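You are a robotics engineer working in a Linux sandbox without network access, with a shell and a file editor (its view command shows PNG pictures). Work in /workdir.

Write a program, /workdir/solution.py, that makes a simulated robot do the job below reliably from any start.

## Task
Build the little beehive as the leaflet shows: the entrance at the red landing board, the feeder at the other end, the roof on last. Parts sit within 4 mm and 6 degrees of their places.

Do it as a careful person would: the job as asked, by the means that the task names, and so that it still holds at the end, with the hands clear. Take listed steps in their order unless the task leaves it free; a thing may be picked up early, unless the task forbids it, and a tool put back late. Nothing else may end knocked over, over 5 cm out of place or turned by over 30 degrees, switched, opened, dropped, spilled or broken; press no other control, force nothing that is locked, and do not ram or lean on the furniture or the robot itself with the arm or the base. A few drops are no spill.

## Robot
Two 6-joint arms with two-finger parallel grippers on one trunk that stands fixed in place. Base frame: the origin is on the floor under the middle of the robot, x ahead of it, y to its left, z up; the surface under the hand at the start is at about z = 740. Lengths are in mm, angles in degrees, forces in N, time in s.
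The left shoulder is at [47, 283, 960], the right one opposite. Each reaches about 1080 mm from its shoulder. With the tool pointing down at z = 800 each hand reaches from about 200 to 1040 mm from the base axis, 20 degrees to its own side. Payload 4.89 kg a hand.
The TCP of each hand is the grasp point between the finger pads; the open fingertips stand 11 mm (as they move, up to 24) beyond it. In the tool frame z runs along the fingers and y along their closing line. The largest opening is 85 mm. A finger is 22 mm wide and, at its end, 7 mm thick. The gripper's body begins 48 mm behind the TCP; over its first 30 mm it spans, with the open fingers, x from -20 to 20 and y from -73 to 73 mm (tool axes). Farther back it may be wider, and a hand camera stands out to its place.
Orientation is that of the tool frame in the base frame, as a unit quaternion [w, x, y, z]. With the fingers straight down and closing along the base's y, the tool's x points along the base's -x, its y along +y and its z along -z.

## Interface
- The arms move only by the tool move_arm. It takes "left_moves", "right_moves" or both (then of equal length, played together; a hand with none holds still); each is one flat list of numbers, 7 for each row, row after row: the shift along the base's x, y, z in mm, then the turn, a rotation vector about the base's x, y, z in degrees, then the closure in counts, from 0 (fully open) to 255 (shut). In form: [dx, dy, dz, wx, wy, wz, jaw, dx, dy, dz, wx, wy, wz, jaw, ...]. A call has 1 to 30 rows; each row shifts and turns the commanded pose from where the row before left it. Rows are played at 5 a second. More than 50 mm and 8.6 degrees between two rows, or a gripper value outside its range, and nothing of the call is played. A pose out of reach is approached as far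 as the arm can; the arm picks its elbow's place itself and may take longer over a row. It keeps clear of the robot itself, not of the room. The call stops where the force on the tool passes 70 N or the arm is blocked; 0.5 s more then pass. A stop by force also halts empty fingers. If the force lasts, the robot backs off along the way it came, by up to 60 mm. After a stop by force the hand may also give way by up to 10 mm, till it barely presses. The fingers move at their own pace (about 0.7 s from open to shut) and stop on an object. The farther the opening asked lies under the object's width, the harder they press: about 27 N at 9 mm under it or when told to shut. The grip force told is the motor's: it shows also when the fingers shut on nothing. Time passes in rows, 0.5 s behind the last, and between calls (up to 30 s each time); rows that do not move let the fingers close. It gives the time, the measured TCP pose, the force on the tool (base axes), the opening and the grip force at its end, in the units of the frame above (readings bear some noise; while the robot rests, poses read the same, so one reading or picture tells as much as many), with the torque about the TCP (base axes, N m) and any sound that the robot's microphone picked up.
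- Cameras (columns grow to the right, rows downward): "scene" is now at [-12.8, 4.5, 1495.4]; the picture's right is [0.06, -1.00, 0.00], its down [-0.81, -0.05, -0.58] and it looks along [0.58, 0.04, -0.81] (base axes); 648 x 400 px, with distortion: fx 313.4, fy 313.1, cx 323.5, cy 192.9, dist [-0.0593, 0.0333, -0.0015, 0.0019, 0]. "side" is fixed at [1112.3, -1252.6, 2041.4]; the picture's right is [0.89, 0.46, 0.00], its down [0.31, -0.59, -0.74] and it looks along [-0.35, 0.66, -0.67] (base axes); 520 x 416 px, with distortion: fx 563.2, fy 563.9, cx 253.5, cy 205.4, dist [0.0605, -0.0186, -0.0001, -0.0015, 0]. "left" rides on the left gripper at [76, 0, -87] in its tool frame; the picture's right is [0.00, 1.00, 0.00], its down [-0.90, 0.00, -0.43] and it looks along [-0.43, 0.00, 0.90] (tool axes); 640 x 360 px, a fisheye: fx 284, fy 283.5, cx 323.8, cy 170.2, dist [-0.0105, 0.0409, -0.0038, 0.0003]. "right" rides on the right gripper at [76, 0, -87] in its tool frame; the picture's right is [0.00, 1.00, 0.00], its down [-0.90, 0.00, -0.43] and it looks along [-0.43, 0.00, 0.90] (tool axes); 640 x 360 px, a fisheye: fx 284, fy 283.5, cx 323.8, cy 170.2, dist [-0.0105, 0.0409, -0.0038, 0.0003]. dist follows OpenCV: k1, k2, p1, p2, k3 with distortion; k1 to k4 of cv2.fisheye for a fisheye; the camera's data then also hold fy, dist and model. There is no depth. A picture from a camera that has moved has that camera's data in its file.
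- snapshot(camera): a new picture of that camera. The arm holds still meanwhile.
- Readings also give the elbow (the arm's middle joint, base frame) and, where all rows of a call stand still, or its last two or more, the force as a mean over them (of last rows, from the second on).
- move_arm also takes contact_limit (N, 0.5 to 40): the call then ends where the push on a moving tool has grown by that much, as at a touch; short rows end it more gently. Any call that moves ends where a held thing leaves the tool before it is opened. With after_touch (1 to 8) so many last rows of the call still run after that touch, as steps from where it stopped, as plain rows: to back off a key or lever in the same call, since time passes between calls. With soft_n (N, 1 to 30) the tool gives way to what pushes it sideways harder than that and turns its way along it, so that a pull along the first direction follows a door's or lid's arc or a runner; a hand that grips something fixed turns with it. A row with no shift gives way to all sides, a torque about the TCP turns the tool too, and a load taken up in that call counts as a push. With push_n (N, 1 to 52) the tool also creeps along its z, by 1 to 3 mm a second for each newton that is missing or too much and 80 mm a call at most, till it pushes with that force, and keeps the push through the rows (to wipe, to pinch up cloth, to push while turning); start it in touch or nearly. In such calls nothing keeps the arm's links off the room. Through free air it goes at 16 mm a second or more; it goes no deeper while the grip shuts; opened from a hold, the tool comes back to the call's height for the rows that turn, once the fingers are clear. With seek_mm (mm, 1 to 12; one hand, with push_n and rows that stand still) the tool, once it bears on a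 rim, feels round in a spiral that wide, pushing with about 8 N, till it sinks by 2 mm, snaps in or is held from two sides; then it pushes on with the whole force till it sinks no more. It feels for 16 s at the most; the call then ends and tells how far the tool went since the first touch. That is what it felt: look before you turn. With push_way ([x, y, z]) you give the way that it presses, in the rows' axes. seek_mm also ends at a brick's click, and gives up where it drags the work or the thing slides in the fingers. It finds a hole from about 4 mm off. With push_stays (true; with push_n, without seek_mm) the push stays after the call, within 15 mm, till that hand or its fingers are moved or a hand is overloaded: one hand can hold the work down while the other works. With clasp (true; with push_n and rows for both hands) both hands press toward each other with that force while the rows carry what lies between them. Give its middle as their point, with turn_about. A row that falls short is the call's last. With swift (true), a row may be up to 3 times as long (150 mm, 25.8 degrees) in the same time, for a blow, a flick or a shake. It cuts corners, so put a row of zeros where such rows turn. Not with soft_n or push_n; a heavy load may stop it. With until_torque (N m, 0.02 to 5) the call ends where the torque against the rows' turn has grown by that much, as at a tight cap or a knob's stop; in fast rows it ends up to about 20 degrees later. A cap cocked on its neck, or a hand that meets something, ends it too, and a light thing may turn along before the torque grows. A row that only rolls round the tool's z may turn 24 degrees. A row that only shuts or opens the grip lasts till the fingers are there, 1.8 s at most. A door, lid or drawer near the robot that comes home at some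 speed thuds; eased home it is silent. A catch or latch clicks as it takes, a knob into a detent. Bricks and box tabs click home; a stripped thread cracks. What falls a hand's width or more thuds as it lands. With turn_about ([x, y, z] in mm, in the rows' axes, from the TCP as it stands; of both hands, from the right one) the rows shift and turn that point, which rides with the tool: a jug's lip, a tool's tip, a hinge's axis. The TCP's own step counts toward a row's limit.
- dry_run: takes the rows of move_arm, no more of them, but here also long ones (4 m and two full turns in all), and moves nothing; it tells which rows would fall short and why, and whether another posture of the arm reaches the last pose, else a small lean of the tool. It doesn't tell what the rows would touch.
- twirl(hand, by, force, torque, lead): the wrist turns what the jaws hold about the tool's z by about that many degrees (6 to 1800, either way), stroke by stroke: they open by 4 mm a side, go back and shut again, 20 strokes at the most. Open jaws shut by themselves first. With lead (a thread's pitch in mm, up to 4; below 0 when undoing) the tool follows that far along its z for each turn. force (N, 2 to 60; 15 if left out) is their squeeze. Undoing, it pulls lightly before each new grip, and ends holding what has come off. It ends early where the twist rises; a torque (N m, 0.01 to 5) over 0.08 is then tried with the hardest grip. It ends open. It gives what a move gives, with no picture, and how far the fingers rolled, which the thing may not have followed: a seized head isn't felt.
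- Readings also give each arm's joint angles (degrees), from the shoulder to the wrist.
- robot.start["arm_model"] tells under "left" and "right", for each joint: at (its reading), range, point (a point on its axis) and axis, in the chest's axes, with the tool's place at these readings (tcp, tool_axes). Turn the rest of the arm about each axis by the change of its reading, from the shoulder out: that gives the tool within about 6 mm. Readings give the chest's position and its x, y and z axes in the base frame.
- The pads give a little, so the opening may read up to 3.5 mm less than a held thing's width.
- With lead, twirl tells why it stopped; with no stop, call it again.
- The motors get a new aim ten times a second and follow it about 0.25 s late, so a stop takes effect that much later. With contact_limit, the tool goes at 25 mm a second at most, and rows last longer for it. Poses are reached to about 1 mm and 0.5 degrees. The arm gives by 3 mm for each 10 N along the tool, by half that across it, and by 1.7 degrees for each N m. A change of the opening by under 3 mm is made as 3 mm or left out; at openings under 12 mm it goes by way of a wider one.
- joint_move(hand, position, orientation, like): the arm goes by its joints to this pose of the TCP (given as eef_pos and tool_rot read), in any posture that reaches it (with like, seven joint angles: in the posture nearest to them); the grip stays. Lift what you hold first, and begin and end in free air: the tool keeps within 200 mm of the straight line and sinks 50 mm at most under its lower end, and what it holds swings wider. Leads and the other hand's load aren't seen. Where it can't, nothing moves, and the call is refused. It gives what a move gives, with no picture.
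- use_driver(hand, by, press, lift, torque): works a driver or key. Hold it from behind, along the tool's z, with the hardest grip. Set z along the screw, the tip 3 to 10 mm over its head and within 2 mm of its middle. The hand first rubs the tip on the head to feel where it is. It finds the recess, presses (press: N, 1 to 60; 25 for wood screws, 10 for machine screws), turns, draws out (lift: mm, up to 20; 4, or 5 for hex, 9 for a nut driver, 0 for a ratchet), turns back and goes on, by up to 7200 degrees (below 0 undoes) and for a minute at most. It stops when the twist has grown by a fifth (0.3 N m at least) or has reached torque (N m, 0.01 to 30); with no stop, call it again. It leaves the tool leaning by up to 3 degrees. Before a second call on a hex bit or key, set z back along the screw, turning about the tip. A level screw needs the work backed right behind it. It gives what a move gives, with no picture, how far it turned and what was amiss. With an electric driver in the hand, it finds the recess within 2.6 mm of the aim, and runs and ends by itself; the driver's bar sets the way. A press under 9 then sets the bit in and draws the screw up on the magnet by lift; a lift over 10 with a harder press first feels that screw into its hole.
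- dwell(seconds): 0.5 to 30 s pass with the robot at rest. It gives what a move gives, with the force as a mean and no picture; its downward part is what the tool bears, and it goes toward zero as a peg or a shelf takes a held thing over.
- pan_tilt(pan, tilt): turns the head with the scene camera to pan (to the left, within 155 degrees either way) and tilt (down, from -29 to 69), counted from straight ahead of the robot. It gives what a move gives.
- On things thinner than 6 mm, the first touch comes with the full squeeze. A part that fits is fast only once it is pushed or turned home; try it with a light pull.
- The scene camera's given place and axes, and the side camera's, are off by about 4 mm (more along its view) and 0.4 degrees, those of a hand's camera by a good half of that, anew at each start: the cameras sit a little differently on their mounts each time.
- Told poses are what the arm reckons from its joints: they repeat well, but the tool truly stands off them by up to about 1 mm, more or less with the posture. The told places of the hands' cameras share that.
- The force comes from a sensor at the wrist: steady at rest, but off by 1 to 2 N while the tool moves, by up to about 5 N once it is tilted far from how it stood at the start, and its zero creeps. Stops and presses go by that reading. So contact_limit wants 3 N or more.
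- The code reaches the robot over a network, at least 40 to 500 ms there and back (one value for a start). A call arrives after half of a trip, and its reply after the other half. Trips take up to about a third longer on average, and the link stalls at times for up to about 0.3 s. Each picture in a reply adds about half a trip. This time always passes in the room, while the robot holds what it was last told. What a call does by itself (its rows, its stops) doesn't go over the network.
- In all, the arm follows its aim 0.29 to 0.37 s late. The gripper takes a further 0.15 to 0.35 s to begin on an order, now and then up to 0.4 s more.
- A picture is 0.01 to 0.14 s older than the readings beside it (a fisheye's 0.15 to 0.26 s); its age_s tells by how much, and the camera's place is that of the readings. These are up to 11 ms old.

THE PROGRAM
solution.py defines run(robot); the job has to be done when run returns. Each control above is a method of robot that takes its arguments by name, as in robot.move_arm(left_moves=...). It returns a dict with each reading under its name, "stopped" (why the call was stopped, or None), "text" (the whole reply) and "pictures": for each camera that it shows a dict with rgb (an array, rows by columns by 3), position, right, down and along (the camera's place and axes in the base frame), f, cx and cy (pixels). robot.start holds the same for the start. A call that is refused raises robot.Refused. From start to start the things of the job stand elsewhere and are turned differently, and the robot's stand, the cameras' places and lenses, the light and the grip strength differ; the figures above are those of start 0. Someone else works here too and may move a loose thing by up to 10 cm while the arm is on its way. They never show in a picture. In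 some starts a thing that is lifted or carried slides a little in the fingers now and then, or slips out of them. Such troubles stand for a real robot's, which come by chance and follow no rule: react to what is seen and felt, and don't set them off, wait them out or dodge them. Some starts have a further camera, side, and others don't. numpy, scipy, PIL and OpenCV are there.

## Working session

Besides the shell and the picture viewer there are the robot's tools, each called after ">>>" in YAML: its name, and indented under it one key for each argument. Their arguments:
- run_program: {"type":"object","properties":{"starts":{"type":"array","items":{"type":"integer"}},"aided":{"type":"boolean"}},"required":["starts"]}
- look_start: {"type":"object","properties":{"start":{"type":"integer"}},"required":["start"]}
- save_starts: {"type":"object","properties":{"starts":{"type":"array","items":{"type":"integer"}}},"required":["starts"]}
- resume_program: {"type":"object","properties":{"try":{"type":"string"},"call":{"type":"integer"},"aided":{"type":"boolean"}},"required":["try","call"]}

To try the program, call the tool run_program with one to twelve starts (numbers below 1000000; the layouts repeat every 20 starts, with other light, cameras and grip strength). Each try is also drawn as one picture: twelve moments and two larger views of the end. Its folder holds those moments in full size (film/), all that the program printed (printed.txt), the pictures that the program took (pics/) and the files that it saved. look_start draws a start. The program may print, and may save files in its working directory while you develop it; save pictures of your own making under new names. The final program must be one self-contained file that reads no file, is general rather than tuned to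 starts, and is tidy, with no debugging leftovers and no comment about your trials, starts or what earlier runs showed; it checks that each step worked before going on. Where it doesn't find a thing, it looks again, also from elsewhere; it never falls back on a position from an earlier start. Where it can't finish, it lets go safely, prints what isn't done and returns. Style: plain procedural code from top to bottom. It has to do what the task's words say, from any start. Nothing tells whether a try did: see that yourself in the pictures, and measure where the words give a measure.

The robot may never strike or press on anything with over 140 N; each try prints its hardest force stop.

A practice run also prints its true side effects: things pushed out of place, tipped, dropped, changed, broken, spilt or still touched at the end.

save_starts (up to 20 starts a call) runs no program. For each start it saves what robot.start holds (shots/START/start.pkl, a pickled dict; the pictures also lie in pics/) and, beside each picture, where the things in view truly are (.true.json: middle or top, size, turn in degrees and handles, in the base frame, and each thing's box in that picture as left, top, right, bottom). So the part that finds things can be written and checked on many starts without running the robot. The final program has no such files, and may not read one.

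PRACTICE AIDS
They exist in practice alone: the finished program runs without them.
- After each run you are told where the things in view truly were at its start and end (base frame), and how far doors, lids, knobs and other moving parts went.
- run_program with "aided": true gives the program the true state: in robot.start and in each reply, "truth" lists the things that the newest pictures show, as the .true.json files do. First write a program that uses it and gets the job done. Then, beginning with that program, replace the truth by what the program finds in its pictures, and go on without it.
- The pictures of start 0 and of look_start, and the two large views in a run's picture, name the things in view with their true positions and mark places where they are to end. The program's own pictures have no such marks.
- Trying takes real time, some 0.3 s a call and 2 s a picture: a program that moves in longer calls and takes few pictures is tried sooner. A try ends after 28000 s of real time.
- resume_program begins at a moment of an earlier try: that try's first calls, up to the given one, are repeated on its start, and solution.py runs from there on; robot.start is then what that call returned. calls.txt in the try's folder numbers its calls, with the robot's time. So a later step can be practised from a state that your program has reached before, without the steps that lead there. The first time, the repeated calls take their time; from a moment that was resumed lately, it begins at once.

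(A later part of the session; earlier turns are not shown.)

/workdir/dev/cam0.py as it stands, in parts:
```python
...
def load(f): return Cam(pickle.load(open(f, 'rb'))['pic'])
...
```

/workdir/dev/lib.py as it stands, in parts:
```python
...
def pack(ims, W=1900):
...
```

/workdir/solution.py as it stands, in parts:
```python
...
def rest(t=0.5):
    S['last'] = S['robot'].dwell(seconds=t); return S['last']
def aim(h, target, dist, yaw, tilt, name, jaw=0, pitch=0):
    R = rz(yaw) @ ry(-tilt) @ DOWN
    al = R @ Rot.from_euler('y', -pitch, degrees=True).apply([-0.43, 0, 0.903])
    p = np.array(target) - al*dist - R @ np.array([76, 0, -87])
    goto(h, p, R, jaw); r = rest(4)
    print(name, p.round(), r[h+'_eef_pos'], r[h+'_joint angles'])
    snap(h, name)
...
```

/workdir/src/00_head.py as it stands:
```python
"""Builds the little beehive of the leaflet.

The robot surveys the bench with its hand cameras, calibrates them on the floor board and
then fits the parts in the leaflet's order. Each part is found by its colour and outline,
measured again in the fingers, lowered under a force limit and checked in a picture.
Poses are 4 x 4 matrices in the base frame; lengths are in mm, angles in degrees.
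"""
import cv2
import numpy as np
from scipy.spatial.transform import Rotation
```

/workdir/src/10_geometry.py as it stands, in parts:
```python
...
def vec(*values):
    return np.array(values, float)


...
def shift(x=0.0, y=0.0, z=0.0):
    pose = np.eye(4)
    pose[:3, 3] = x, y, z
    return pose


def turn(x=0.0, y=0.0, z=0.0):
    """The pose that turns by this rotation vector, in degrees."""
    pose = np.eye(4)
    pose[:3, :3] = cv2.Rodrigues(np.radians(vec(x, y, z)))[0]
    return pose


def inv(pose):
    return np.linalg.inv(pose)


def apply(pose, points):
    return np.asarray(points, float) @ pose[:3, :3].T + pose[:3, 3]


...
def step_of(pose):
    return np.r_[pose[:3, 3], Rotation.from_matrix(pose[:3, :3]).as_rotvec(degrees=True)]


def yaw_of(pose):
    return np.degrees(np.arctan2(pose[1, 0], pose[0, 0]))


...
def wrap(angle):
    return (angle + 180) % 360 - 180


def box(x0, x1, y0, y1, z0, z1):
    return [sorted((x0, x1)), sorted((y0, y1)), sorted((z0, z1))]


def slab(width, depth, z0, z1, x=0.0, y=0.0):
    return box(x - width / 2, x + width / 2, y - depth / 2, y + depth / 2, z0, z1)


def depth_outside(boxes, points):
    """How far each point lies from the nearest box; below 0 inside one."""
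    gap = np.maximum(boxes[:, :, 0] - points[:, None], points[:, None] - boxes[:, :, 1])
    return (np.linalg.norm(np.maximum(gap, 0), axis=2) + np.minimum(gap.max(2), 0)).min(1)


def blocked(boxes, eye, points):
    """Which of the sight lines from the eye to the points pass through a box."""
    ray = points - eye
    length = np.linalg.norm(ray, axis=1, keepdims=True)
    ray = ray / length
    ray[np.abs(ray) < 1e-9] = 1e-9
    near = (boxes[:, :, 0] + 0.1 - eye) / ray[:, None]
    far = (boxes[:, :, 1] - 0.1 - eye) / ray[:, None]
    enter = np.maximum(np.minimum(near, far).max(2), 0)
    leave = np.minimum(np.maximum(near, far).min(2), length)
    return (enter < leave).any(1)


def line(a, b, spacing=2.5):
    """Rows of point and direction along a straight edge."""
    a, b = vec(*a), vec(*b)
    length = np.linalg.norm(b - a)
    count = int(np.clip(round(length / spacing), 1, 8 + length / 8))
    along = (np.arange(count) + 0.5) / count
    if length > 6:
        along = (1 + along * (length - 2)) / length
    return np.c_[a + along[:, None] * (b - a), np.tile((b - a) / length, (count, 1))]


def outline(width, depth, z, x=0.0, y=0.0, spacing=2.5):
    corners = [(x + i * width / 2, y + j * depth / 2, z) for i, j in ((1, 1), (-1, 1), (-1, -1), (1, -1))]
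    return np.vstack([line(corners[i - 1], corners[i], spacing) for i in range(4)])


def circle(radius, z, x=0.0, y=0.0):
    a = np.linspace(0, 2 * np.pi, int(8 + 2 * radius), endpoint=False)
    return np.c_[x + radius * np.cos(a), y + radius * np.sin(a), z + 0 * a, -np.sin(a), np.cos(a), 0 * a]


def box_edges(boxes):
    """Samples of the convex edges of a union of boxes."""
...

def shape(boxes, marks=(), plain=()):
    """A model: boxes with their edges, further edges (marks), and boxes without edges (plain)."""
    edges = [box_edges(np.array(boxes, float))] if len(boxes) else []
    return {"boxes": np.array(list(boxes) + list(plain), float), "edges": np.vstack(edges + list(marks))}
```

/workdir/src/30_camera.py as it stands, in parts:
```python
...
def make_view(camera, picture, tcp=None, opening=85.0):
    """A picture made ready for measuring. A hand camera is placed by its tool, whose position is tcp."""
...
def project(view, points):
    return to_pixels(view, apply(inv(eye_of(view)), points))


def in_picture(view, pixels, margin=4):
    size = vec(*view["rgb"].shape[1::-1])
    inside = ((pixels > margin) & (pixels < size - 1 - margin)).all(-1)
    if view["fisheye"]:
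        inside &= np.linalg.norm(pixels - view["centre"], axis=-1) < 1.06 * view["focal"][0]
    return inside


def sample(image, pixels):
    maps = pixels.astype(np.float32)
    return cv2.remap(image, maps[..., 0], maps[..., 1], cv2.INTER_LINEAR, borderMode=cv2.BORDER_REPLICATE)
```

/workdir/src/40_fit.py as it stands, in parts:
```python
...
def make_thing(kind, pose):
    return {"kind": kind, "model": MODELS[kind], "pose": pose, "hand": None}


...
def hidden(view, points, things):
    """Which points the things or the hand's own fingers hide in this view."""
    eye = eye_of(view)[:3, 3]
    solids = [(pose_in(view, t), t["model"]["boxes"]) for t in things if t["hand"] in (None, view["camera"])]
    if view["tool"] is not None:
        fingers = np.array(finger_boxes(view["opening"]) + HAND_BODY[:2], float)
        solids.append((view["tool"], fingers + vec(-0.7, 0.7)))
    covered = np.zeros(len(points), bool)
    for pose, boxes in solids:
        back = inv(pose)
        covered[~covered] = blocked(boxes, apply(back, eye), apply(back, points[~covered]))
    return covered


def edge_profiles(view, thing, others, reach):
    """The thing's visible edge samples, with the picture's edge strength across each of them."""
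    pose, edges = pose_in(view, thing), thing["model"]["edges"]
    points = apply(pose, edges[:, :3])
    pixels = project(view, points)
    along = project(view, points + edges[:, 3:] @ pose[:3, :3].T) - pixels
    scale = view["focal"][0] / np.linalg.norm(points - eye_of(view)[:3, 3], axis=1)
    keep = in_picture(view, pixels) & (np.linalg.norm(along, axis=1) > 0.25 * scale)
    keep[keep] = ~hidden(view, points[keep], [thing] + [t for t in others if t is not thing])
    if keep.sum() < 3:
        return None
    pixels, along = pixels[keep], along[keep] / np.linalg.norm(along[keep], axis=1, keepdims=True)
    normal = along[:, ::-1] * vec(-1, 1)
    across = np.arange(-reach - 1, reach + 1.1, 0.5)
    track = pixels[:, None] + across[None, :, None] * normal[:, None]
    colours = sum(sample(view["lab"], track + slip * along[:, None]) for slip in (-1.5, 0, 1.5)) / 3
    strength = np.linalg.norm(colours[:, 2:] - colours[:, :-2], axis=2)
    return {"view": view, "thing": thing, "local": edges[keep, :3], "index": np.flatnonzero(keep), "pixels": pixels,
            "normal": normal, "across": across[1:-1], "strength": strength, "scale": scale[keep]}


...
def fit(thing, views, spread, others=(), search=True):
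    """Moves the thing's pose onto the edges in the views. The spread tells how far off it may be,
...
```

```bash
cd /workdir; python - <<'E'
import re
g=open('src/10_geometry.py').read()
old=g[g.index('def blocked('):g.index('def line(')]
new='''def first_hit(boxes, starts, rays):
    """How far each ray goes until it enters a box; infinite if it meets none."""
    rays = np.where(np.abs(rays) < 1e-9, 1e-9, rays)[..., None, :]
    near = (boxes[:, :, 0] + 0.1 - starts[..., None, :]) / rays
    far = (boxes[:, :, 1] - 0.1 - starts[..., None, :]) / rays
    enter = np.maximum(np.minimum(near, far).max(-1), 0)
    return np.where(enter < np.maximum(near, far).min(-1), enter, np.inf).min(-1)


def separation(pose, boxes, other_pose, other_boxes, sweep):
    """The least gap between two sets of boxes while the first moves by the sweep; below 0 if they overlap."""
    own, other = pose[:3, :3].T, other_pose[:3, :3].T
    axes = np.vstack([own, other, np.cross(np.vstack([own, sweep])[:, None], np.vstack([own, other])).reshape(-1, 3)])
    length = np.linalg.norm(axes, axis=1)
    axes = (axes[length > 0.02] / length[length > 0.02, None]).T
    middles = (apply(pose, boxes.mean(2)) + sweep / 2) @ axes
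    radii = np.ptp(boxes, axis=2) @ np.abs(own @ axes) / 2 + np.abs(sweep @ axes) / 2
    other_middles = apply(other_pose, other_boxes.mean(2)) @ axes
    other_radii = np.ptp(other_boxes, axis=2) @ np.abs(other @ axes) / 2
    return (np.abs(middles[:, None] - other_middles) - radii[:, None] - other_radii).max(2).min()


'''
g=g.replace(old,new)
old=g[g.index('def shape('):]
new='''def disc(radius, z0, z1):
    """Boxes that together come close to an upright cylinder."""
    return [slab(2 * radius * a, 2 * radius * b, z0, z1) for a, b in ((0.97, 0.45), (0.77, 0.77), (0.45, 0.97))]


def shape(boxes, marks=(), plain=()):
    """A model: boxes with their edges, further edges (marks), and boxes without edges (plain)."""
    edges = [box_edges(np.array(boxes, float))] if len(boxes) else []
    return {"boxes": np.array(list(boxes) + list(plain), float), "edges": np.vstack([np.zeros((0, 6))] + edges + list(marks))}


'''
g=g.replace(old,new)
open('src/10_geometry.py','w').write(g)
f=open('src/40_fit.py').read()
old=f[f.index('    covered = np.zeros(len(points), bool)'):f.index('def edge_profiles')]
new='''    length = np.linalg.norm(points - eye, axis=1)
    rays, covered = (points - eye) / length[:, None], np.zeros(len(points), bool)
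    for pose, boxes in solids:
        start, turned = apply(inv(pose), eye), rays @ pose[:3, :3]
        bounds = np.array([[boxes[:, :, 0].min(0), boxes[:, :, 1].max(0)]]).transpose(0, 2, 1)
        near = ~covered & (first_hit(bounds, start, turned) < length)
        covered[near] = first_hit(boxes, start, turned[near]) < length[near]
    return covered


'''
f=f.replace(old,new)
open('src/40_fit.py','w').write(f)
E
cat > src/20_models.py <<'E'
# ---------------------------------------------------------------- the kit and the hand
# The hive's frame lies on the floor board, midway between the mortises, x toward the entrance.
# Each part's frame lies at the middle of its foot, x along its length and z up.

FLOOR_HEIGHT = 24.0
HALF_LENGTH, HALF_WIDTH = 118.0, 67.0  # from the hive's middle to a post's
WALL_HEIGHT = 110.0
NOTCHES = (-90.0, -54.0, -18.0, 18.0, 54.0, 90.0)
NOTCH_DEPTH = 9.5
CORNERS = ((1, 1), (-1, 1), (-1, -1), (1, -1))
MORTISES = [outline(14.6, 14.6, 0, i * HALF_LENGTH, j * HALF_WIDTH, 1.5) for i, j in CORNERS]

MODELS = {
    "floor": shape([], MORTISES + [outline(305.5, 174, 0, 14.75), outline(26.5, 169, 0, 153.1)],
                   [slab(305.5, 174, -FLOOR_HEIGHT, 0, 14.75)]),
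    "landing board": shape([slab(26.5, 169, -1, 0)]),
    "post": shape([box(-8, 14, -8, 14, 0, 110), box(-14, -8, 5.5, 14, 0, 110), box(5.5, 14, -14, -8, 0, 110),
                   box(-14, -5.5, -14, -5.5, 0, 110)], plain=[slab(14, 14, -16, 0), slab(7, 7, 110, 119)]),
    "side wall": shape([slab(219, 10, 0, WALL_HEIGHT - NOTCH_DEPTH)]
                       + [slab(18.3, 10, 0, WALL_HEIGHT, x) for x in (-72, -36, 0, 36, 72)]
                       + [box(s * 98.8, s * 109.5, -5, 5, 0, WALL_HEIGHT) for s in (-1, 1)]),
    "plain wall": shape([slab(117, 10, 0, WALL_HEIGHT)]),
    "entrance wall": shape([slab(117, 10, 11, WALL_HEIGHT)]
                           + [box(s * 17, s * 58.5, -5, 5, 0, 11) for s in (-1, 1)]
                           + [box(s * 20, s * 32, -15, -11, 0, 32) for s in (-1, 1)]
                           + [box(s * 26, s * 32, -11, -5, 0, 32) for s in (-1, 1)]),
    "slide": shape([slab(50, 4.5, 0, 46), box(-7, 7, -19.5, -2, 26.5, 46)]),
    "feeder": shape([slab(103, 2.2, 0, 94, 0, s * 10.9) for s in (-1, 1)]
                    + [slab(2.2, 24, 0, 94, s * 50.4) for s in (-1, 1)]
                    + [slab(103, 24, 0, 2)] + [box(s * 51.5, s * 72, -8, 8, 85, 94) for s in (-1, 1)]),
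    "frame": shape([slab(144, 16, 83, 92)],
                   plain=[slab(102, 12, 0, 6), slab(89, 2, 6, 83)] + [slab(7, 15, 6, 83, s * 47.5) for s in (-1, 1)]),
    "crown board": shape([slab(264, 162, 0, 8)] + [slab(264, 8, 8, 24, 0, s * 77) for s in (-1, 1)]
                         + [slab(8, 162, 8, 24, s * 128) for s in (-1, 1)]
                         + [slab(14, 146, 8, 24, s * 52) for s in (-1, 1)], [circle(15.2, 8)]),
    "cork": shape([], [circle(18.9, 21.2), circle(18.9, 8.8)], disc(18, 9, 21) + disc(14, 0, 9)),
    "roof": shape([slab(281.5, 179.5, 0, 36.5), slab(119, 18.6, 36.5, 58.7)]),
}

HAND_BODY = ([box(-20, 20, -40, 40, -95, -48), box(-57, -30, -20, 20, -114, -70)] + disc(40, -200, -82)
             + disc(55, -300, -190))
HAND_CAMERA = [box(58, 94, -16, 16, -106, -72), box(30, 70, -12, 12, -114, -94)]


def tip_reach(opening):
    """How far the fingertips stand beyond the TCP at this opening."""
    swing = 5.8 + opening / 2
    return -32.6 + np.sqrt(57.0 ** 2 - (swing - 12.0) ** 2)


def finger_boxes(opening):
    half, tip = opening / 2, tip_reach(opening)
    boxes = []
    for s in (-1, 1):
        boxes += [box(-11, 11, s * half, s * (half + 7.5), tip - 37.5, tip),
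                  box(-11, 11, s * half, s * (half + 14), tip - 50, tip - 6.5),
                  box(-14, 14, s * half, s * (half + 32), tip - 55, tip - 36)]
        for part in np.linspace(0, 0.75, 4):
            inner = half * (1 - part - 0.25)
            outer = (half + 32) + (part + 0.25) * (max(half + 32, 66) - half - 32)
            low = tip - 52
            boxes.append(box(-20, 20, s * inner, s * outer, low + (-75 - low) * (part + 0.25), low + (-75 - low) * part))
    return boxes


def hand_boxes(opening):
    return np.array(finger_boxes(opening) + HAND_BODY + HAND_CAMERA, float)


E
sed -i 's/finger_boxes(view\["opening"\]) + HAND_BODY\[:2\]/finger_boxes(view["opening"]) + HAND_BODY[:1] + HAND_BODY[2:5]/' src/40_fit.py
cat > src/50_find.py <<'E'
# ---------------------------------------------------------------- finding things by colour

COLOURS = {  # the ranges of hue, saturation and value
    "red": ((-20, 14), (0.52, 2), (0.15, 2)),
    "wood": ((21, 41), (0.3, 0.76), (0.36, 2)),
    "yellow": ((39, 60), (0.58, 2), (0.3, 2)),
    "green": ((105, 165), (0.4, 2), (0.1, 2)),
    "blue": ((188, 230), (0.27, 2), (0.15, 2)),
    "grey": ((-90, 400), (-1, 0.2), (0.33, 2)),
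}
CELL = 2.5  # the pitch of the search grid


def colour_mask(view, colour):
    """For each pixel, from 0 to 1, how well it has this colour."""
    if colour not in view:
        hsv = cv2.cvtColor(view["rgb"], cv2.COLOR_RGB2HSV)
        hsv[..., 0] = (hsv[..., 0] + 60) % 360 - 60
        ranges = np.float32(COLOURS[colour])
        within = np.minimum(hsv - ranges[:, 0], ranges[:, 1] - hsv) / np.float32([4, 0.08, 0.1])
        view[colour] = np.clip(0.5 + within.min(2), 0, 1)
    return view[colour]


def clear_mask(view):
    """1 for the pixels that show the room, 0 for the lens's border and the hand's own fingers."""
    if "clear" not in view:
        rows, columns = np.indices(view["rgb"].shape[:2])
        view["clear"] = in_picture(view, np.stack([columns, rows], -1), 1).astype(np.float32)
        if view["tool"] is not None:
            for limits in finger_boxes(view["opening"]) + HAND_BODY[:1]:
                pixels = project(view, apply(view["tool"], box_edges(np.array([limits]) + vec(-2, 2))[:, :3]))
                cv2.fillConvexPoly(view["clear"], cv2.convexHull(pixels.astype(np.int32)), 0)
    return view["clear"]


def colour_layer(views, colour, xs, ys, z):
    """For each cell of a level grid, the share of the views that show this colour there."""
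    grid = np.stack(np.broadcast_arrays(xs[:, None], ys, z), -1)
    total, count = 0.0, 0.2
    for view in views:
        pixels = project(view, grid)
        clear = sample(clear_mask(view), pixels)
        total, count = total + clear * sample(colour_mask(view, colour), pixels), count + clear
    return total / count


def top_template(model, rest):
    """Points on the upper faces of a model in this resting pose, and points in a ring around them."""
    size = np.linalg.norm(np.abs(model["boxes"]).max((0, 2))) + 10
    steps = np.arange(-size, size, 2.0)
    grid = np.stack(np.broadcast_arrays(steps[:, None], steps, 500.0), -1)
    height = 500 - first_hit(model["boxes"], apply(inv(rest), grid), -rest[2, :3])
    away, nearest = distance_transform_edt(np.isinf(height), 2.0, return_indices=True)
    grid[..., 2] = height[tuple(nearest)]
    high = grid[..., 2] > height.max() - 30
    rng = np.random.default_rng(1)
    return [rng.permutation(grid[high & part])[:120] for part in (away == 0, (away > 2.5) & (away < 8))]


def proposals(views, model, colour, rest, area, count):
    """The poses within the area, turned about z from the resting pose, that suit the colour best."""
    inner, ring = top_template(model, rest)
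    points, weights = np.vstack([inner, ring]), np.r_[np.full(len(inner), 1 / len(inner)), np.full(len(ring), -1 / len(ring))]
    radius = np.hypot(points[:, 0], points[:, 1]).max()
    border = int(radius / CELL) + 2
    xs, ys = (np.arange(low - border * CELL, high + border * CELL, CELL) for low, high in area[:2])
    levels, level = np.unique(np.round((points[:, 2] - inner[:, 2].max()) / 7), return_inverse=True)
    layers = np.array([colour_layer(views, colour, xs, ys, area[2] + points[level == i, 2].mean()) for i in range(len(levels))])
    stride = 1 if radius < 50 else 2
    likely = cv2.dilate((layers.max(0) > 0.55).astype(np.uint8), np.ones((9, 9)))
    i, j = np.nonzero(likely[border:-border:stride, border:-border:stride])
    i, j = border + stride * i, border + stride * j
    yaws = np.arange(0, 360, min(12, 300 / radius))
    scores = np.zeros((len(yaws), len(i)))
    for row, yaw in zip(scores, yaws):
        cells = np.rint(apply(turn(z=yaw), points)[:, :2] / CELL).astype(int)
        offsets = (level * len(xs) + cells[:, 0]) * len(ys) + cells[:, 1]
        row[:] = layers.ravel()[(i * len(ys) + j)[:, None] + offsets] @ weights
    best, found = scores.max(0), []
    while len(found) < count and len(best) and best.max() > 0.12:
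        k = best.argmax()
        found.append((best[k], shift(xs[i[k]], ys[j[k]], area[2]) @ turn(z=yaws[scores[:, k].argmax()]) @ rest))
        local = apply(inv(found[-1][1] @ inv(rest)), np.c_[xs[i], ys[j], 0 * i])
        best[(np.abs(local[:, :2]) < np.abs(inner[:, :2]).max(0) + 10).all(1)] = 0
    return found


E
python - <<'E'
import re
p='/workdir/src/00_head.py'; s=open(p).read()
s=s.replace("from scipy.spatial","from scipy.ndimage import distance_transform_edt\nfrom scipy.spatial"); open(p,'w').write(s)
p='/workdir/src/30_camera.py'; s=open(p).read()
s=s.replace("cv2.INTER_LINEAR, borderMode=cv2.BORDER_REPLICATE)","cv2.INTER_LINEAR)"); open(p,'w').write(s)
E
cat >> dev/lib.py <<'E'
OFF={0:(0,0),5:(0,0),16:(0,0),19:(0,0),1:(0,-50),18:(0,-50),2:(-50,-100),7:(-50,-100),17:(-50,-100),3:(-100,0),8:(-100,0),12:(-100,0),4:(100,0),9:(100,0),10:(100,0),14:(100,0),15:(100,0),6:(-50,0),11:(-100,100),13:(-100,100)}
E
cat > dev/t8.py <<'E'
exec(open('/workdir/dev/lib.py').read())
import time
for s in range(20):
    d=pickle.load(open(f'shots/{s}/start.pkl','rb'))
    vs=[make_view('scene',d['pictures']['scene'])]+[make_view(h,d['pictures'][h],d[h+'_eef_pos']) for h in ('left','right')]
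    t=time.time()
    pr=proposals(vs[:1],MODELS['landing board'],'red',shift(z=24),((150,1000),(-600,600),740),3)
    out=[]
    for sc,p in pr[:1]:
        for yaw in (0,180):
            th=make_thing('floor',p@turn(z=yaw)@shift(-153.1))
            q=fit(th,vs[:1],(6,6,.1,.01,.01,3)); out.append((round(q,2),np.round(th['pose'][:2,3]-vec(535,10)-OFF[s],1).tolist(),round(yaw_of(th['pose']),1)))
    print(s,[round(float(x[0]),2) for x in pr],sorted(out)[::-1],round(time.time()-t,2))
E
python dev/t8.py
```

```text
0 [0.74, 0.2] [(0.56, [-6.4, 2.3], np.float64(-90.2)), (0.27, [-2.0, -303.6], np.float64(91.4))] 0.14
1 [0.72] [(0.66, [-5.0, 2.0], np.float64(-89.9)), (0.34, [-6.1, -304.5], np.float64(89.3))] 0.1
2 [0.74, 0.36, 0.22] [(0.68, [2.4, -2.3], np.float64(-89.2)), (0.32, [7.4, -309.2], np.float64(90.7))] 0.11
3 [0.75, 0.23] [(0.71, [-0.4, 4.7], np.float64(-89.8)), (0.33, [-0.7, -302.6], np.float64(89.5))] 0.13
4 [0.74, 0.28] [(0.54, [-10.5, 3.5], np.float64(-90.3)), (0.3, [-13.2, -302.6], np.float64(89.2))] 0.11
5 [0.73, 0.31, 0.24] [(0.67, [8.2, 4.4], np.float64(-89.9)), (0.34, [7.6, -302.1], np.float64(89.9))] 0.11
6 [0.7, 0.22, 0.17] [(0.66, [-13.8, 9.9], np.float64(-90.1)), (0.33, [-12.0, -296.1], np.float64(90.9))] 0.11
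7 [0.74, 0.23, 0.12] [(0.69, [-2.3, 1.4], np.float64(-89.9)), (0.31, [2.1, -305.6], np.float64(91.0))] 0.12
8 [0.76, 0.31, 0.24] [(0.55, [0.7, -5.5], np.float64(-89.6)), (0.29, [1.9, -313.0], np.float64(89.9))] 0.11
9 [0.75, 0.2, 0.17] [(0.55, [6.4, -0.1], np.float64(-89.9)), (0.3, [7.3, -307.6], np.float64(90.1))] 0.12
10 [0.73, 0.27, 0.17] [(0.53, [11.6, 2.0], np.float64(-89.7)), (0.29, [14.1, -305.9], np.float64(90.6))] 0.11
11 [0.76, 0.32, 0.21] [(0.65, [7.9, -5.4], np.float64(-89.9)), (0.27, [7.2, -312.2], np.float64(89.4))] 0.12
12 [0.75, 0.16, 0.15] [(0.69, [-2.2, 7.3], np.float64(-89.8)), (0.31, [-1.5, -299.0], np.float64(90.0))] 0.12
13 [0.76, 0.23, 0.18] [(0.66, [-1.2, -1.4], np.float64(-89.9)), (0.31, [1.2, -308.9], np.float64(90.5))] 0.11
14 [0.76] [(0.58, [-5.3, -1.9], np.float64(-90.1)), (0.29, [-7.4, -307.9], np.float64(89.2))] 0.11
15 [0.73, 0.29, 0.19] [(0.62, [4.6, 1.8], np.float64(-89.9)), (0.32, [6.4, -305.2], np.float64(90.4))] 0.12
16 [0.78, 0.27] [(0.56, [8.5, -10.4], np.float64(-90.0)), (0.3, [6.0, -318.2], np.float64(88.9))] 0.12
17 [0.76, 0.32, 0.27] [(0.68, [-3.4, 0.1], np.float64(-89.9)), (0.33, [-3.4, -307.2], np.float64(89.8))] 0.12
18 [0.74, 0.26, 0.13] [(0.62, [3.9, -5.6], np.float64(-89.6)), (0.31, [4.0, -312.5], np.float64(89.3))] 0.12
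19 [0.74, 0.31, 0.23] [(0.64, [-0.3, 7.9], np.float64(-89.5)), (0.3, [1.0, -299.3], np.float64(90.0))] 0.11
```

```bash
cd /workdir; df -h . | tail -1; ls runs/004_start5/pics | head -8; cat runs/004_start5/pics/$(ls runs/004_start5/pics | grep json | grep -v true | head -1); echo; head -c 900 runs/004_start5/calls.txt; tail -c 1500 runs/004_start5/printed.txt; du -sh runs/*
```

```text
/dev/vda        252G  1.7G   80G   3% /
000_left.json
000_left.png
000_right.json
000_right.png
000_scene.json
000_scene.png
000_side.json
000_side.png
{"position": [528.7, 244.3, 1129.1], "right": [0.0017, 1.0, -0.0003], "down": [0.9031, -0.0014, 0.4294], "along": [0.4294, -0.001, -0.9031], "f": 284.0, "cx": 323.8, "cy": 170.2, "fy": 283.5, "dist": [-0.0105, 0.0409, -0.0038, 0.0003], "model": "fisheye", "age_s": 0.185}
1 1.7 s move_arm
2 2.9 s move_arm
3 4.2 s dwell
4 4.6 s snapshot
5 6.4 s move_arm
6 7.7 s dwell
7 8.0 s snapshot
8 9.7 s move_arm
9 11.1 s dwell
10 11.5 s snapshot
11 13.5 s move_arm
12 14.8 s dwell
13 15.2 s snapshot
14 16.9 s move_arm
15 18.3 s dwell
16 18.6 s snapshot
17 20.3 s move_arm
18 21.6 s dwell
19 22.0 s snapshot
20 23.9 s move_arm
21 25.2 s dwell
22 25.6 s snapshot
23 27.8 s move_arm
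24 29.1 s dwell
25 29.4 s snapshot
26 31.9 s move_arm
27 33.5 s move_arm
28 34.8 s dwell
29 36.8 s move_arm
30 38.2 s dwell
31 40.0 s move_arm
32 41.4 s dwell
33 41.7 s snapshot
34 43.6 s move_arm
35 45.8 s move_arm
36 47.3 s dwell
37 47.6 s snapshot
38 49.7 s move_arm
39 53.5 s move_arm
40 54.9 s dwell
41 55.3 s snapshot
42 58.8 s move_arm
43 60.1 s dwell
44 60.5 s snapshot
45 62.9 s move_arm
46 64.2 s dwell
47 64.5 s snapshot
48 67.3 s move_arm
49 69.5 s move_arm
50 70.9 s move_arm
51 72.2 s dw3.0] [4.8, 7.9, 0.0, 118.6, 136.5, 25.5, -79.0]
None [567.6, 248.0, 850.4] [-0.6, 1.0, 3.3]
jaw 170 28.9 0.0 [-0.2, 0.1, 0.1]
jaw 255 9.9 40.5 [-0.1, 0.0, 0.4]
side [-0.2, 0.5, -1.2] 9.9
side_a [ 520.  -88. 1057.] [519.9, -87.7, 1057.7] [-2.6, 3.6, 0.0, 119.6, 117.6, 25.2, -96.2]
None [610.6, 318.3, 845.4] [-0.1, 0.4, 0.0]
jaw 170 27.9 0.0 [-0.1, 0.3, 0.0]
jaw 255 16.0 40.8 [-3.2, -0.4, 20.0]
frame [-0.5, -0.9, -1.5] 15.6
frame_a [ 520.   28. 1083.] [520.2, 28.3, 1083.0] [4.8, 6.2, 0.0, 116.8, 133.0, 25.6, -78.9]
stopped stopped in row 27 (right hand): the force on the tool changed by as much as was asked; the commanded pose now lies on the row's line, as far along as the tool got
stopped in row 27 (right hand): the force on the tool changed by as much as was asked; the commanded pose now lies on the row's line, as far along as the tool got [602.0, -333.3, 852.5] [-1.4, -1.0, 1.2]
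jaw 150 34.7 0.1 [-1.0, -0.8, 0.5]
jaw 255 24.1 40.8 [-7.7, -4.5, 40.6]
feeder [0.1, -0.7, -2.1] 24.1
feeder_a [ 520.   28. 1083.] [518.8, 27.5, 1081.5] [4.9, 6.2, 0.0, 117.0, 133.0, 25.6, -79.1]
stopped stopped in row 25 (right hand): the force on the tool changed by as much as was asked; the commanded pose now lies on the row's line, as far along as the tool got
stopped in row 25 (right hand): the force on the tool changed by as much as was asked; the commanded pose now lies on the row's line, as far along as the tool got [602.3, -224.0, 860.3] [-0.4, -0.3, -0.3]
jaw 135 40.1 0.0 [-0.1, 1.4, 0.1]
22M	runs/002_start0
25M	runs/003_start0
39M	runs/004_start5
42M	runs/005_start16
38M	runs/006_start16
```

```bash
cd /workdir; cat > src/60_motion.py <<'E'
# ---------------------------------------------------------------- moving the arms

HANDS = ("left", "right")
DOWN = turn(y=180)  # fingers down, the camera toward the robot
WIDEST = 85.3
STATE = {}  # the robot, its last reading, and for each hand the pose and the opening last asked for
THINGS = []  # all that is known to be on the bench or in a hand


def call(name, **arguments):
    STATE["reading"] = getattr(STATE["robot"], name)(**arguments)
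    return STATE["reading"]["stopped"]


def tool_pose(hand):
    w, x, y, z = STATE["reading"][hand + "_tool_rot"]
    pose = shift(*STATE["reading"][hand + "_eef_pos"])
    pose[:3, :3] = Rotation.from_quat([x, y, z, w]).as_matrix()
    return pose


def felt(hand):
    return vec(*STATE["reading"][hand + "_wrist_force"])


def grip_width(hand):
    return STATE["reading"][hand + "_grip_width"]


def arm_posture(hand, joints):
    """The tool's pose, and the joints' points and axes, at these joint angles."""
    model, chest = STATE["robot"].start["arm_model"][hand], STATE["chest"]
    pose, points, axes = chest, [], []
    for angle, at, point, axis in zip(joints, model["at"], np.array(model["point"]), np.array(model["axis"])):
        points.append(apply(pose, point))
        axes.append(pose[:3, :3] @ axis)
        pose = pose @ shift(*point) @ turn(*(axis * (angle - at))) @ shift(*-point)
    tool = shift(*model["tcp"])
    tool[:3, :3] = Rotation.from_matrix(np.transpose(model["tool_axes"])).as_matrix()
    return pose @ tool, np.array(points), np.array(axes)


def joints_for(hand, goal):
    """The joint angles that give this tool pose in the arm's usual posture, or None."""
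    model = STATE["robot"].start["arm_model"][hand]
    joints = vec(*model["at"])
    for _ in range(25):
        tool, points, axes = arm_posture(hand, joints)
        miss = np.r_[goal[:3, 3] - tool[:3, 3], 300 * (goal[:3, 2] - tool[:3, 2])]
        if np.linalg.norm(miss) < 0.3:
            about = axes[-1] @ np.cross(tool[:3, 0], goal[:3, 0])
            joints[-1] = wrap(joints[-1] + np.degrees(np.arctan2(about, tool[:3, 0] @ goal[:3, 0])))
            return joints
        slopes = np.c_[np.cross(axes, tool[:3, 3] - points), 300 * np.cross(axes, tool[:3, 2])][:-1]
        step = np.degrees(np.linalg.solve(slopes @ slopes.T + 25 * np.eye(len(slopes)), slopes @ miss))
        joints[:-1] += step / max(1, np.abs(step).max() / 20)
    return None


def can_reach(hand, goal):
    joints = joints_for(hand, goal)
    if joints is None:
        return False
    low, high = np.transpose(STATE["robot"].start["arm_model"][hand]["range"])
    return bool((((joints > low + 5) & (joints < high - 5)) | (low == high)).all())


def route(hand, start, goal, step=40.0):
    """Poses along a straight line, eased at both ends. Large turns go the way that the wrist's range allows."""
    way, spin = goal[:3, 3] - start[:3, 3], step_of(goal @ inv(start))[3:]
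    parts = np.linspace(0, 1, 41)
    turns = [turn(*(spin * part)) @ start for part in parts]
    first, last = (joints_for(hand, pose) if np.linalg.norm(spin) > 10 else None for pose in (start, goal))
    if first is not None and last is not None:
        turns = [arm_posture(hand, first + (last - first) * part)[0] for part in parts]
    turns = Rotation.from_matrix([pose[:3, :3] for pose in [start] + turns[1:-1] + [goal]])
    angle = np.degrees((turns[1:] * turns[:-1].inv()).magnitude()).max() * (len(parts) - 1)
    count = int(np.ceil(max(np.linalg.norm(way) / step, angle / 8, 1e-6)))
    pace = np.r_[0.5, np.ones(count), 0.4] if count > 1 else np.ones(1)
    along = np.minimum(np.cumsum(pace) / pace.sum(), 1)
    poses = [shift(*(start[:3, 3] + way * part)) for part in along]
    for pose, axes in zip(poses, Slerp(parts, turns)(along).as_matrix()):
        pose[:3, :3] = axes
    return poses


def play(hand, poses, opening=None, **options):
    """Moves the tool through these poses, one for each row. Gives the reason if the arm stopped early."""
    if opening is not None:
        STATE["opening"][hand] = opening
    jaw = float(np.clip(round(255 * (1 - STATE["opening"][hand] / WIDEST)), 0, 255))
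    for first in range(0, len(poses), 30):
        rows = []
        for pose in poses[first:first + 30]:
            aim, STATE["aim"][hand] = STATE["aim"][hand], pose
            rows += (pose[:3, 3] - aim[:3, 3]).tolist() + step_of(pose @ inv(aim))[3:].tolist() + [jaw]
        stopped = call("move_arm", **{hand + "_moves": rows}, **options)
        if stopped:
            STATE["aim"][hand] = tool_pose(hand)
            return stopped
    return None


def move(hand, goals, step=40.0, rest=0, opening=None, **options):
    """Moves straight from goal to goal, then rests for so many rows."""
    poses = [STATE["aim"][hand]]
    for goal in goals:
        if np.abs(step_of(inv(poses[-1]) @ goal)).max() > 0.01:
            poses += route(hand, poses[-1], goal, step)
    return play(hand, poses[1:] + poses[-1:] * rest, opening, **options)


def held_by(hand):
    return next((thing for thing in THINGS if thing["hand"] == hand), None)


def clearance(pose, boxes, things, sweep=(0, 0, 0), enough=30.0):
    """The least gap between boxes at a pose, moving by the sweep, and the things that stand on the bench."""
    sweep, least = vec(*sweep), enough
    radius = np.linalg.norm(np.abs(boxes).max((0, 2))) + np.linalg.norm(sweep) / 2
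    for thing in things:
        others = thing["model"]["boxes"]
        if not thing["hand"] and depth_outside(others, apply(inv(thing["pose"]), [pose[:3, 3] + sweep / 2]))[0] < radius + least:
            least = min(least, separation(pose, boxes, thing["pose"], others, sweep))
    return least


def room_around(hand, pose, sweep=(0, 0, 0)):
    """The least gap between the bench's things and the hand with its load."""
    gap, load = clearance(pose, hand_boxes(grip_width(hand)), THINGS, sweep), held_by(hand)
    return min(gap, clearance(pose @ load["pose"], load["model"]["boxes"], THINGS, sweep)) if load else gap


def at_height(pose, z):
    return shift(z=z - pose[2, 3]) @ pose


def travel(hand, goal, opening=None, rest=3):
    """Goes up, across and down to the goal, high enough to clear all that is known."""
    start = STATE["aim"][hand]
    across = route(hand, start, goal, 25)
    for height in max(start[2, 3], goal[2, 3]) + np.arange(0, 300, 20):
        if all(room_around(hand, at_height(pose, height)) > 20 for pose in across):
            break
    return move(hand, [at_height(start, height), at_height(goal, height), goal], 45, rest, opening)


def look(hand):
    """A view from the camera of a hand at rest."""
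    picture = STATE["robot"].snapshot(camera=hand)["pictures"][hand]
    return make_view(hand, picture, STATE["reading"][hand + "_eef_pos"], grip_width(hand))


def begin(robot):
    start = robot.start
    chest = shift(*start["chest position"]) if "chest position" in start else shift(z=960)
    STATE.update(robot=robot, reading=start, chest=chest, opening={hand: WIDEST for hand in HANDS})
    STATE["aim"] = {hand: tool_pose(hand) for hand in HANDS}
    THINGS.clear()
    for camera in MOUNT:
        MOUNT[camera] = np.eye(4)


E
sed -i 's/import Rotation$/import Rotation, Slerp/' src/00_head.py
cat > dev/tail.py <<'E'


# ---- development hooks
import pickle as _pk, time as _time
_look = look
_N = [0]
def look(hand):
    v = _look(hand)
    _N[0] += 1
    keep = {k: v[k] for k in ('camera', 'told', 'tool', 'opening', 'focal', 'centre', 'dist', 'fisheye')}
    _pk.dump(dict(view=keep, png=cv2.imencode('.png', v['raw'])[1], mount=dict(MOUNT), things=[{k: t[k] for k in t if k != 'model'} for t in THINGS], clock=STATE['reading'].get('clock')), open('view%03d.pkl' % _N[0], 'wb'))
    v['n'] = _N[0]
    return v
_make_view = make_view
def make_view(camera, picture, *a, **k):
    v = _make_view(camera, picture, *a, **k); v['raw'] = picture['rgb']; return v
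def fmt(T): return np.round(np.r_[T[:3, 3], Rotation.from_matrix(T[:3, :3]).as_euler('xyz', degrees=True)], 1).tolist()
np.set_printoptions(suppress=True, precision=2, linewidth=170)
E
cat > dev/survey0.py <<'E'
def run(robot):
    begin(robot)
    print([k for k in robot.start if k not in ('text',)][-8:])
    sv = make_view('scene', robot.start['pictures']['scene'])
    best = []
    for sc, p in proposals([sv], MODELS['landing board'], 'red', shift(z=24), ((150, 1000), (-600, 600), 740), 1):
        for yaw in (0, 180):
            th = make_thing('floor', p @ turn(z=yaw) @ shift(-153.1))
            best.append((fit(th, [sv], (6, 6, .1, .01, .01, 3)), th))
    floor = max(best, key=lambda b: b[0])[1]
    x, y, z = floor['pose'][:3, 3]
    for hand, s in (('left', 1), ('right', -1)):
        move(hand, [at_height(STATE['aim'][hand], z + 310), shift(x - 90, y + s * 340, z + 310) @ DOWN], rest=3)
    for hand, s in (('left', 1), ('right', -1)):
        poses = [shift(x + dx, y + s * dy, z + 310) @ DOWN for dx, dy in ((-90, 340), (130, 340), (130, 90), (-90, 90))]
        poses += [shift(x, y, z + 170) @ turn(z=yaw) @ turn(y=tilt) @ DOWN for yaw, tilt in ((s * 90, 0), (s * 90, 25), (0, 20), (-s * 90, 25), (-s * 90, 0))]
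        for p in poses:
            st = move(hand, [p], rest=3)
            print(hand, st, np.round(step_of(inv(p) @ tool_pose(hand)), 1), np.round(joints_for(hand, p) - STATE['reading'][hand + '_joint angles'], 1))
            look(hand)
        move(hand, [at_height(STATE['aim'][hand], z + 310), poses[0]])
E
cat > dev/build.sh <<'E'
#!/bin/bash
# usage: build.sh [extra files...]; with none, the final program
cd /workdir; cat src/*.py "$@" > solution.py; python -m py_compile solution.py && wc -l solution.py
E
chmod +x dev/build.sh; dev/build.sh dev/tail.py dev/survey0.py
cat >> dev/lib.py <<'E'
def loadn(run, n):
    d = pickle.load(open(glob.glob('/workdir/runs/%s*' % run)[0] + '/view%03d.pkl' % n, 'rb')); v = dict(d['view'])
    v['raw'] = cv2.imdecode(d['png'], 1); rgb = cv2.GaussianBlur(v['raw'].astype(np.float32) / 255, (0, 0), 0.7)
    v.update(rgb=rgb, lab=cv2.cvtColor(rgb, cv2.COLOR_RGB2Lab) * np.float32([1, 1.3, 1.3]), name='%s:%d' % (run, n), mount=d['mount'], things=d['things'], clock=d['clock'])
    return v
E
python - <<'E'
exec(open('/workdir/dev/lib.py').read())
import types,time
d=pickle.load(open('/workdir/shots/0/start.pkl','rb'))
print(list(d.keys()))
r=types.SimpleNamespace(start=d); begin(r)
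t=time.time()
for h in HANDS:
    print(joints_for(h,tool_pose(h)), d[h+'_joint angles'])
    for yaw in (0,90,-90,170): print(joints_for(h,shift(535,10,900)@turn(z=yaw)@turn(y=25)@DOWN))
print(time.time()-t)
ps=route('left',shift(535,10,900)@turn(z=120)@DOWN,shift(435,10,900)@turn(z=-150)@DOWN)
print([round(yaw_of(p@DOWN)) for p in ps])
E
```

```text
741 solution.py
['stopped', 'text', 'clock', 'left_eef_pos', 'left_tool_rot', 'left_wrist_force', 'left_ft_torque', 'left_grip_width', 'left_grip_force', 'left_joint angles', 'left_elbow', 'right_eef_pos', 'right_tool_rot', 'right_wrist_force', 'right_ft_torque', 'right_grip_width', 'right_grip_force', 'right_joint angles', 'right_elbow', 'chest position', 'chest axes', 'head pan, tilt', 'pictures', 'arm_model']
[ 5.21 13.45  0.   85.9  99.48 90.01  5.09] [5.2, 13.5, 0.0, 85.9, 99.4, 90.0, 5.1]
[24.47 34.65  0.   78.04 89.7  79.91 22.41]
[ 19.23  20.89   0.   109.32 138.97  66.48 111.06]
[ 36.1   33.6    0.    81.8  100.05 109.96 -51.18]
[  32.03   21.42    0.    113.38  158.2    99.12 -159.86]
[  0.05  14.93   0.    88.94 103.87  90.01   0.05] [0.0, 14.9, 0.0, 88.9, 103.9, 90.0, 0.1]
[25.95 36.16  0.   75.57 88.99 79.35 23.8 ]
[ 37.43  35.45   0.    78.58  98.22 109.61 -49.82]
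[ 21.17  22.29   0.   107.45 139.3   66.79 113.14]
[  36.82   24.6     0.    106.45  148.75  107.93 -136.  ]
0.012804746627807617
[116, 108, 101, 93, 85, 77, 70, 62, 54, 47, 39, 31, 23, 16, 8, 0, -8, -15, -23, -31, -39, -46, -54, -62, -70, -77, -85, -93, -100, -108, -116, -124, -131, -139, -147, -150]
```

```bash
cd /workdir; sed -i "s/            print(hand, st, \(.*\))$/            print(hand, st, \1, file=open('log.txt','a'))/; /print(\[k for k/d" dev/survey0.py; dev/build.sh dev/tail.py dev/survey0.py
```

```text
740 solution.py
```

>>> run_program:
  starts: [1,14,2]

```text
start 1: the program ran to its end; ended at 77 s after 40 calls; force stops 0; side effects: none; picture: runs/007_start1/film.png
truly, at the start (base frame, mm): grooved post middle [370.0, 80.0, 810.0], turned -90.0 degrees; grooved post middle [370.0, 22.0, 810.0], turned -90.0 degrees; grooved post middle [370.0, -36.0, 810.0], turned -90.0 degrees; grooved post middle [369.0, -94.0, 810.0], turned -91.0 degrees; notched side wall middle [652.0, 268.0, 803.0], turned -90.0 degrees; notched side wall middle [610.0, 268.0, 803.0], turned -90.0 degrees; plain end wall middle [568.0, 338.0, 803.0], turned -90.0 degrees; entrance wall middle [563.0, 198.0, 803.0], turned -90.0 degrees; entrance slide middle [403.0, -99.0, 759.0], turned -89.0 degrees; syrup feeder middle [602.0, -275.0, 799.0], turned -90.0 degrees; comb frame middle [602.0, -311.0, 800.0], turned -90.0 degrees; comb frame middle [602.0, -347.0, 800.0], turned -90.0 degrees; comb frame middle [602.0, -383.0, 800.0], turned -90.0 degrees; comb frame middle [602.0, -419.0, 800.0], turned -90.0 degrees; comb frame middle [602.0, -455.0, 800.0], turned -90.0 degrees; crown board middle [394.0, -401.0, 752.0], turned -93.0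 degrees
truly, at the end (base frame, mm): grooved post middle [370.0, 80.0, 810.0], turned -90.0 degrees; grooved post middle [370.0, 22.0, 810.0], turned -90.0 degrees; grooved post middle [370.0, -36.0, 810.0], turned -90.0 degrees; grooved post middle [369.0, -94.0, 810.0], turned -91.0 degrees; notched side wall middle [652.0, 268.0, 803.0], turned -90.0 degrees; notched side wall middle [610.0, 268.0, 803.0], turned -90.0 degrees; plain end wall middle [568.0, 338.0, 803.0], turned -90.0 degrees; entrance wall middle [563.0, 198.0, 803.0], turned -90.0 degrees; entrance slide middle [403.0, -99.0, 759.0], turned -89.0 degrees; syrup feeder middle [602.0, -275.0, 799.0], turned -90.0 degrees; comb frame middle [602.0, -311.0, 800.0], turned -90.0 degrees; comb frame middle [602.0, -347.0, 800.0], turned -90.0 degrees; comb frame middle [602.0, -383.0, 800.0], turned -90.0 degrees; comb frame middle [602.0, -419.0, 800.0], turned -90.0 degrees; comb frame middle [602.0, -455.0, 800.0], turned -90.0 degrees; crown board middle [394.0, -401.0, 752.0], turned -93.0 degrees

start 14: the program ran to its end; ended at 82 s after 40 calls; force stops 0; side effects: none; picture: runs/007_start14/film.png
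truly, at the start (base frame, mm): grooved post middle [470.0, 130.0, 810.0], turned -90.0 degrees; grooved post middle [470.0, 72.0, 810.0], turned -90.0 degrees; grooved post middle [470.0, 14.0, 810.0], turned -90.0 degrees; grooved post middle [470.0, -44.0, 810.0], turned -90.0 degrees; notched side wall middle [752.0, 318.0, 803.0], turned -90.0 degrees; notched side wall middle [710.0, 318.0, 803.0], turned -90.0 degrees; plain end wall middle [668.0, 388.0, 803.0], turned -90.0 degrees; entrance wall middle [663.0, 248.0, 803.0], turned -90.0 degrees; entrance slide middle [519.0, -35.0, 747.0], turned 90.0 degrees; syrup feeder middle [702.0, -225.0, 799.0], turned -90.0 degrees; comb frame middle [702.0, -261.0, 800.0], turned -90.0 degrees; comb frame middle [702.0, -297.0, 800.0], turned -90.0 degrees; comb frame middle [702.0, -333.0, 800.0], turned -90.0 degrees; comb frame middle [702.0, -369.0, 800.0], turned -90.0 degrees; comb frame middle [702.0, -405.0, 800.0], turned -90.0 degrees; crown board middle [498.0, -343.0, 752.0], turned -93.0 degrees
truly, at the end (base frame, mm): grooved post middle [470.0, 130.0, 810.0], turned -90.0 degrees; grooved post middle [470.0, 72.0, 810.0], turned -90.0 degrees; grooved post middle [470.0, 14.0, 810.0], turned -90.0 degrees; grooved post middle [470.0, -44.0, 810.0], turned -90.0 degrees; notched side wall middle [752.0, 318.0, 803.0], turned -90.0 degrees; notched side wall middle [710.0, 318.0, 803.0], turned -90.0 degrees; plain end wall middle [668.0, 388.0, 803.0], turned -90.0 degrees; entrance wall middle [663.0, 248.0, 803.0], turned -90.0 degrees; entrance slide middle [519.0, -35.0, 747.0], turned 90.0 degrees; syrup feeder middle [702.0, -225.0, 799.0], turned -90.0 degrees; comb frame middle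 [702.0, -261.0, 800.0], turned -90.0 degrees; comb frame middle [702.0, -297.0, 800.0], turned -90.0 degrees; comb frame middle [702.0, -333.0, 800.0], turned -90.0 degrees; comb frame middle [702.0, -369.0, 800.0], turned -90.0 degrees; comb frame middle [702.0, -405.0, 800.0], turned -90.0 degrees; crown board middle [498.0, -343.0, 752.0], turned -93.0 degrees

start 2: the program ran to its end; ended at 84 s after 40 calls; force stops 0; side effects: none; picture: runs/007_start2/film.png
truly, at the start (base frame, mm): grooved post middle [320.0, 30.0, 810.0], turned -90.0 degrees; grooved post middle [320.0, -28.0, 810.0], turned -90.0 degrees; grooved post middle [320.0, -86.0, 810.0], turned -90.0 degrees; grooved post middle [320.0, -144.0, 810.0], turned -90.0 degrees; notched side wall middle [602.0, 218.0, 803.0], turned -90.0 degrees; notched side wall middle [560.0, 218.0, 803.0], turned -90.0 degrees; plain end wall middle [518.0, 288.0, 803.0], turned -90.0 degrees; entrance wall middle [513.0, 148.0, 803.0], turned -90.0 degrees; entrance slide middle [635.0, -254.0, 747.0], turned -11.0 degrees; syrup feeder middle [667.0, -406.0, 787.0], turned -167.0 degrees; comb frame middle [552.0, -361.0, 800.0], turned -90.0 degrees; comb frame middle [552.0, -397.0, 800.0], turned -90.0 degrees; comb frame middle [552.0, -433.0, 800.0], turned -90.0 degrees; comb frame middle [552.0, -469.0, 800.0], turned -90.0 degrees; comb frame middle [552.0, -505.0, 800.0], turned -90.0 degrees; crown board middle [348.0, -441.0, 752.0], turned -87.0 degrees
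truly, at the end (base frame, mm): grooved post middle [320.0, 30.0, 810.0], turned -90.0 degrees; grooved post middle [320.0, -28.0, 810.0], turned -90.0 degrees; grooved post middle [320.0, -86.0, 810.0], turned -90.0 degrees; grooved post middle [320.0, -144.0, 810.0], turned -90.0 degrees; notched side wall middle [602.0, 218.0, 803.0], turned -90.0 degrees; notched side wall middle [560.0, 218.0, 803.0], turned -90.0 degrees; plain end wall middle [518.0, 288.0, 803.0], turned -90.0 degrees; entrance wall middle [513.0, 148.0, 803.0], turned -90.0 degrees; entrance slide middle [635.0, -254.0, 747.0], turned -11.0 degrees; syrup feeder middle [667.0, -406.0, 787.0], turned -167.0 degrees; comb frame middle [552.0, -361.0, 800.0], turned -90.0 degrees; comb frame middle [552.0, -397.0, 800.0], turned -90.0 degrees; comb frame middle [552.0, -433.0, 800.0], turned -90.0 degrees; comb frame middle [552.0, -469.0, 800.0], turned -90.0 degrees; comb frame middle [552.0, -505.0, 800.0], turned -90.0 degrees; crown board middle [348.0, -441.0, 752.0], turned -87.0 degrees
```

```bash
cd /workdir; cat runs/007_start1/log.txt; cat > dev/mv.py <<'E'
import sys
exec(open('/workdir/dev/lib.py').read())
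# mv.py run scale n...
run=sys.argv[1]; sc=float(sys.argv[2]); ims=[]
for n in sys.argv[3:]:
    v=loadn(run,int(n)); im=cv2.resize(v['raw'][::-1,::-1,::-1].copy(),None,fx=sc,fy=sc,interpolation=cv2.INTER_CUBIC if sc>1 else cv2.INTER_AREA)
    cv2.putText(im,n,(5,18),0,.6,(0,255,255),1); ims.append(im)
cv2.imwrite('/workdir/v/a.png',pack(ims,1930))
E
python dev/mv.py 007_start1/ 1 1 2 3 4 5 6 7 8 9 10 11 12 13 14 15
```

```text
left None [ 0.3 -0.6 -0.2  0.1  0.  -0. ] [-0. -0.  0.  0.  0. -0. -0.]
left None [ 0.1  0.5 -0.   0.1  0.  -0. ] [ 0.1 -0.   0.  -0.   0.   0.1  0.1]
left None [-0.5  0.1 -0.4  0.   0.1  0. ] [ 0.1 -0.   0.   0.1  0.1 -0.   0.1]
left None [0.3 0.7 0.2 0.  0.  0. ] [ 0.1  0.1  0.  -0.2  0.  -0.   0.1]
left None [ 0.2  0.1  0.5  0.2  0.1 -0. ] [-0.   0.   0.  -0.2 -0.4 -0.1 -0. ]
left None [-0.5  0.   0.1  0.  -0.3  0.2] [-0.  -0.1  0.   0.  -0.  -0.2  0.1]
left None [-0.   0.6  0.5  0.2  0.  -0.3] [ 0.1  0.1  0.  -0.2 -0.2  0.2 -0.2]
left None [ 0.1 -0.   0.2 -0.  -0.   0.1] [ 0.1 -0.   0.  -0.  -0.   0.   0. ]
left None [ 0.2 -0.   0.7  0.1  0.1  0. ] [-0.  -0.1  0.   0.1  0.1 -0.1 -0. ]
right None [-0.7  0.7  0.2  0.   0.   0. ] [-0.1 -0.2  0.   0.  -0.  -0.  -0.1]
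right None [-0.1  0.7 -0.3  0.   0.   0. ] [-0.1 -0.   0.   0.1  0.1 -0.  -0.1]
right None [-0.9 -0.1 -0.5  0.   0.1  0. ] [ 0.1 -0.1  0.   0.2  0.2 -0.  -0. ]
right None [ 0.  -0.3 -0.   0.   0.1  0. ] [-0. -0.  0.  0.  0. -0. -0.]
right None [0.3 0.8 0.4 0.1 0.1 0.2] [ 0.  -0.2  0.   0.2  0.1  0.2 -0.1]
right None [ 0.   0.5  0.6  0.  -0.1  0.3] [-0.  -0.2  0.   0.2  0.1 -0.1 -0.2]
right None [-1.1  0.3  0.3  0.1  0.1  0.1] [ 0.  -0.3  0.   0.3  0.2  0.1 -0.1]
right None [-0.4 -0.3 -0.1  0.1  0.1  0. ] [-0.1 -0.1  0.   0.1  0.1 -0.1 -0. ]
right None [ 0.  -0.4  0.4  0.2  0.   0.2] [-0.1 -0.1  0.   0.1 -0.1 -0.1 -0.3]Traceback (most recent call last):
  File "/workdir/dev/mv.py", line 6, in <module>
    v=loadn(run,int(n)); im=cv2.resize(v['raw'][::-1,::-1,::-1].copy(),None,fx=sc,fy=sc,interpolation=cv2.INTER_CUBIC if sc>1 else cv2.INTER_AREA)
  File "<string>", line 93, in loadn
NotADirectoryError: [Errno 20] Not a directory: '/workdir/runs/007_start1/view015.pkl/view001.pkl'
```

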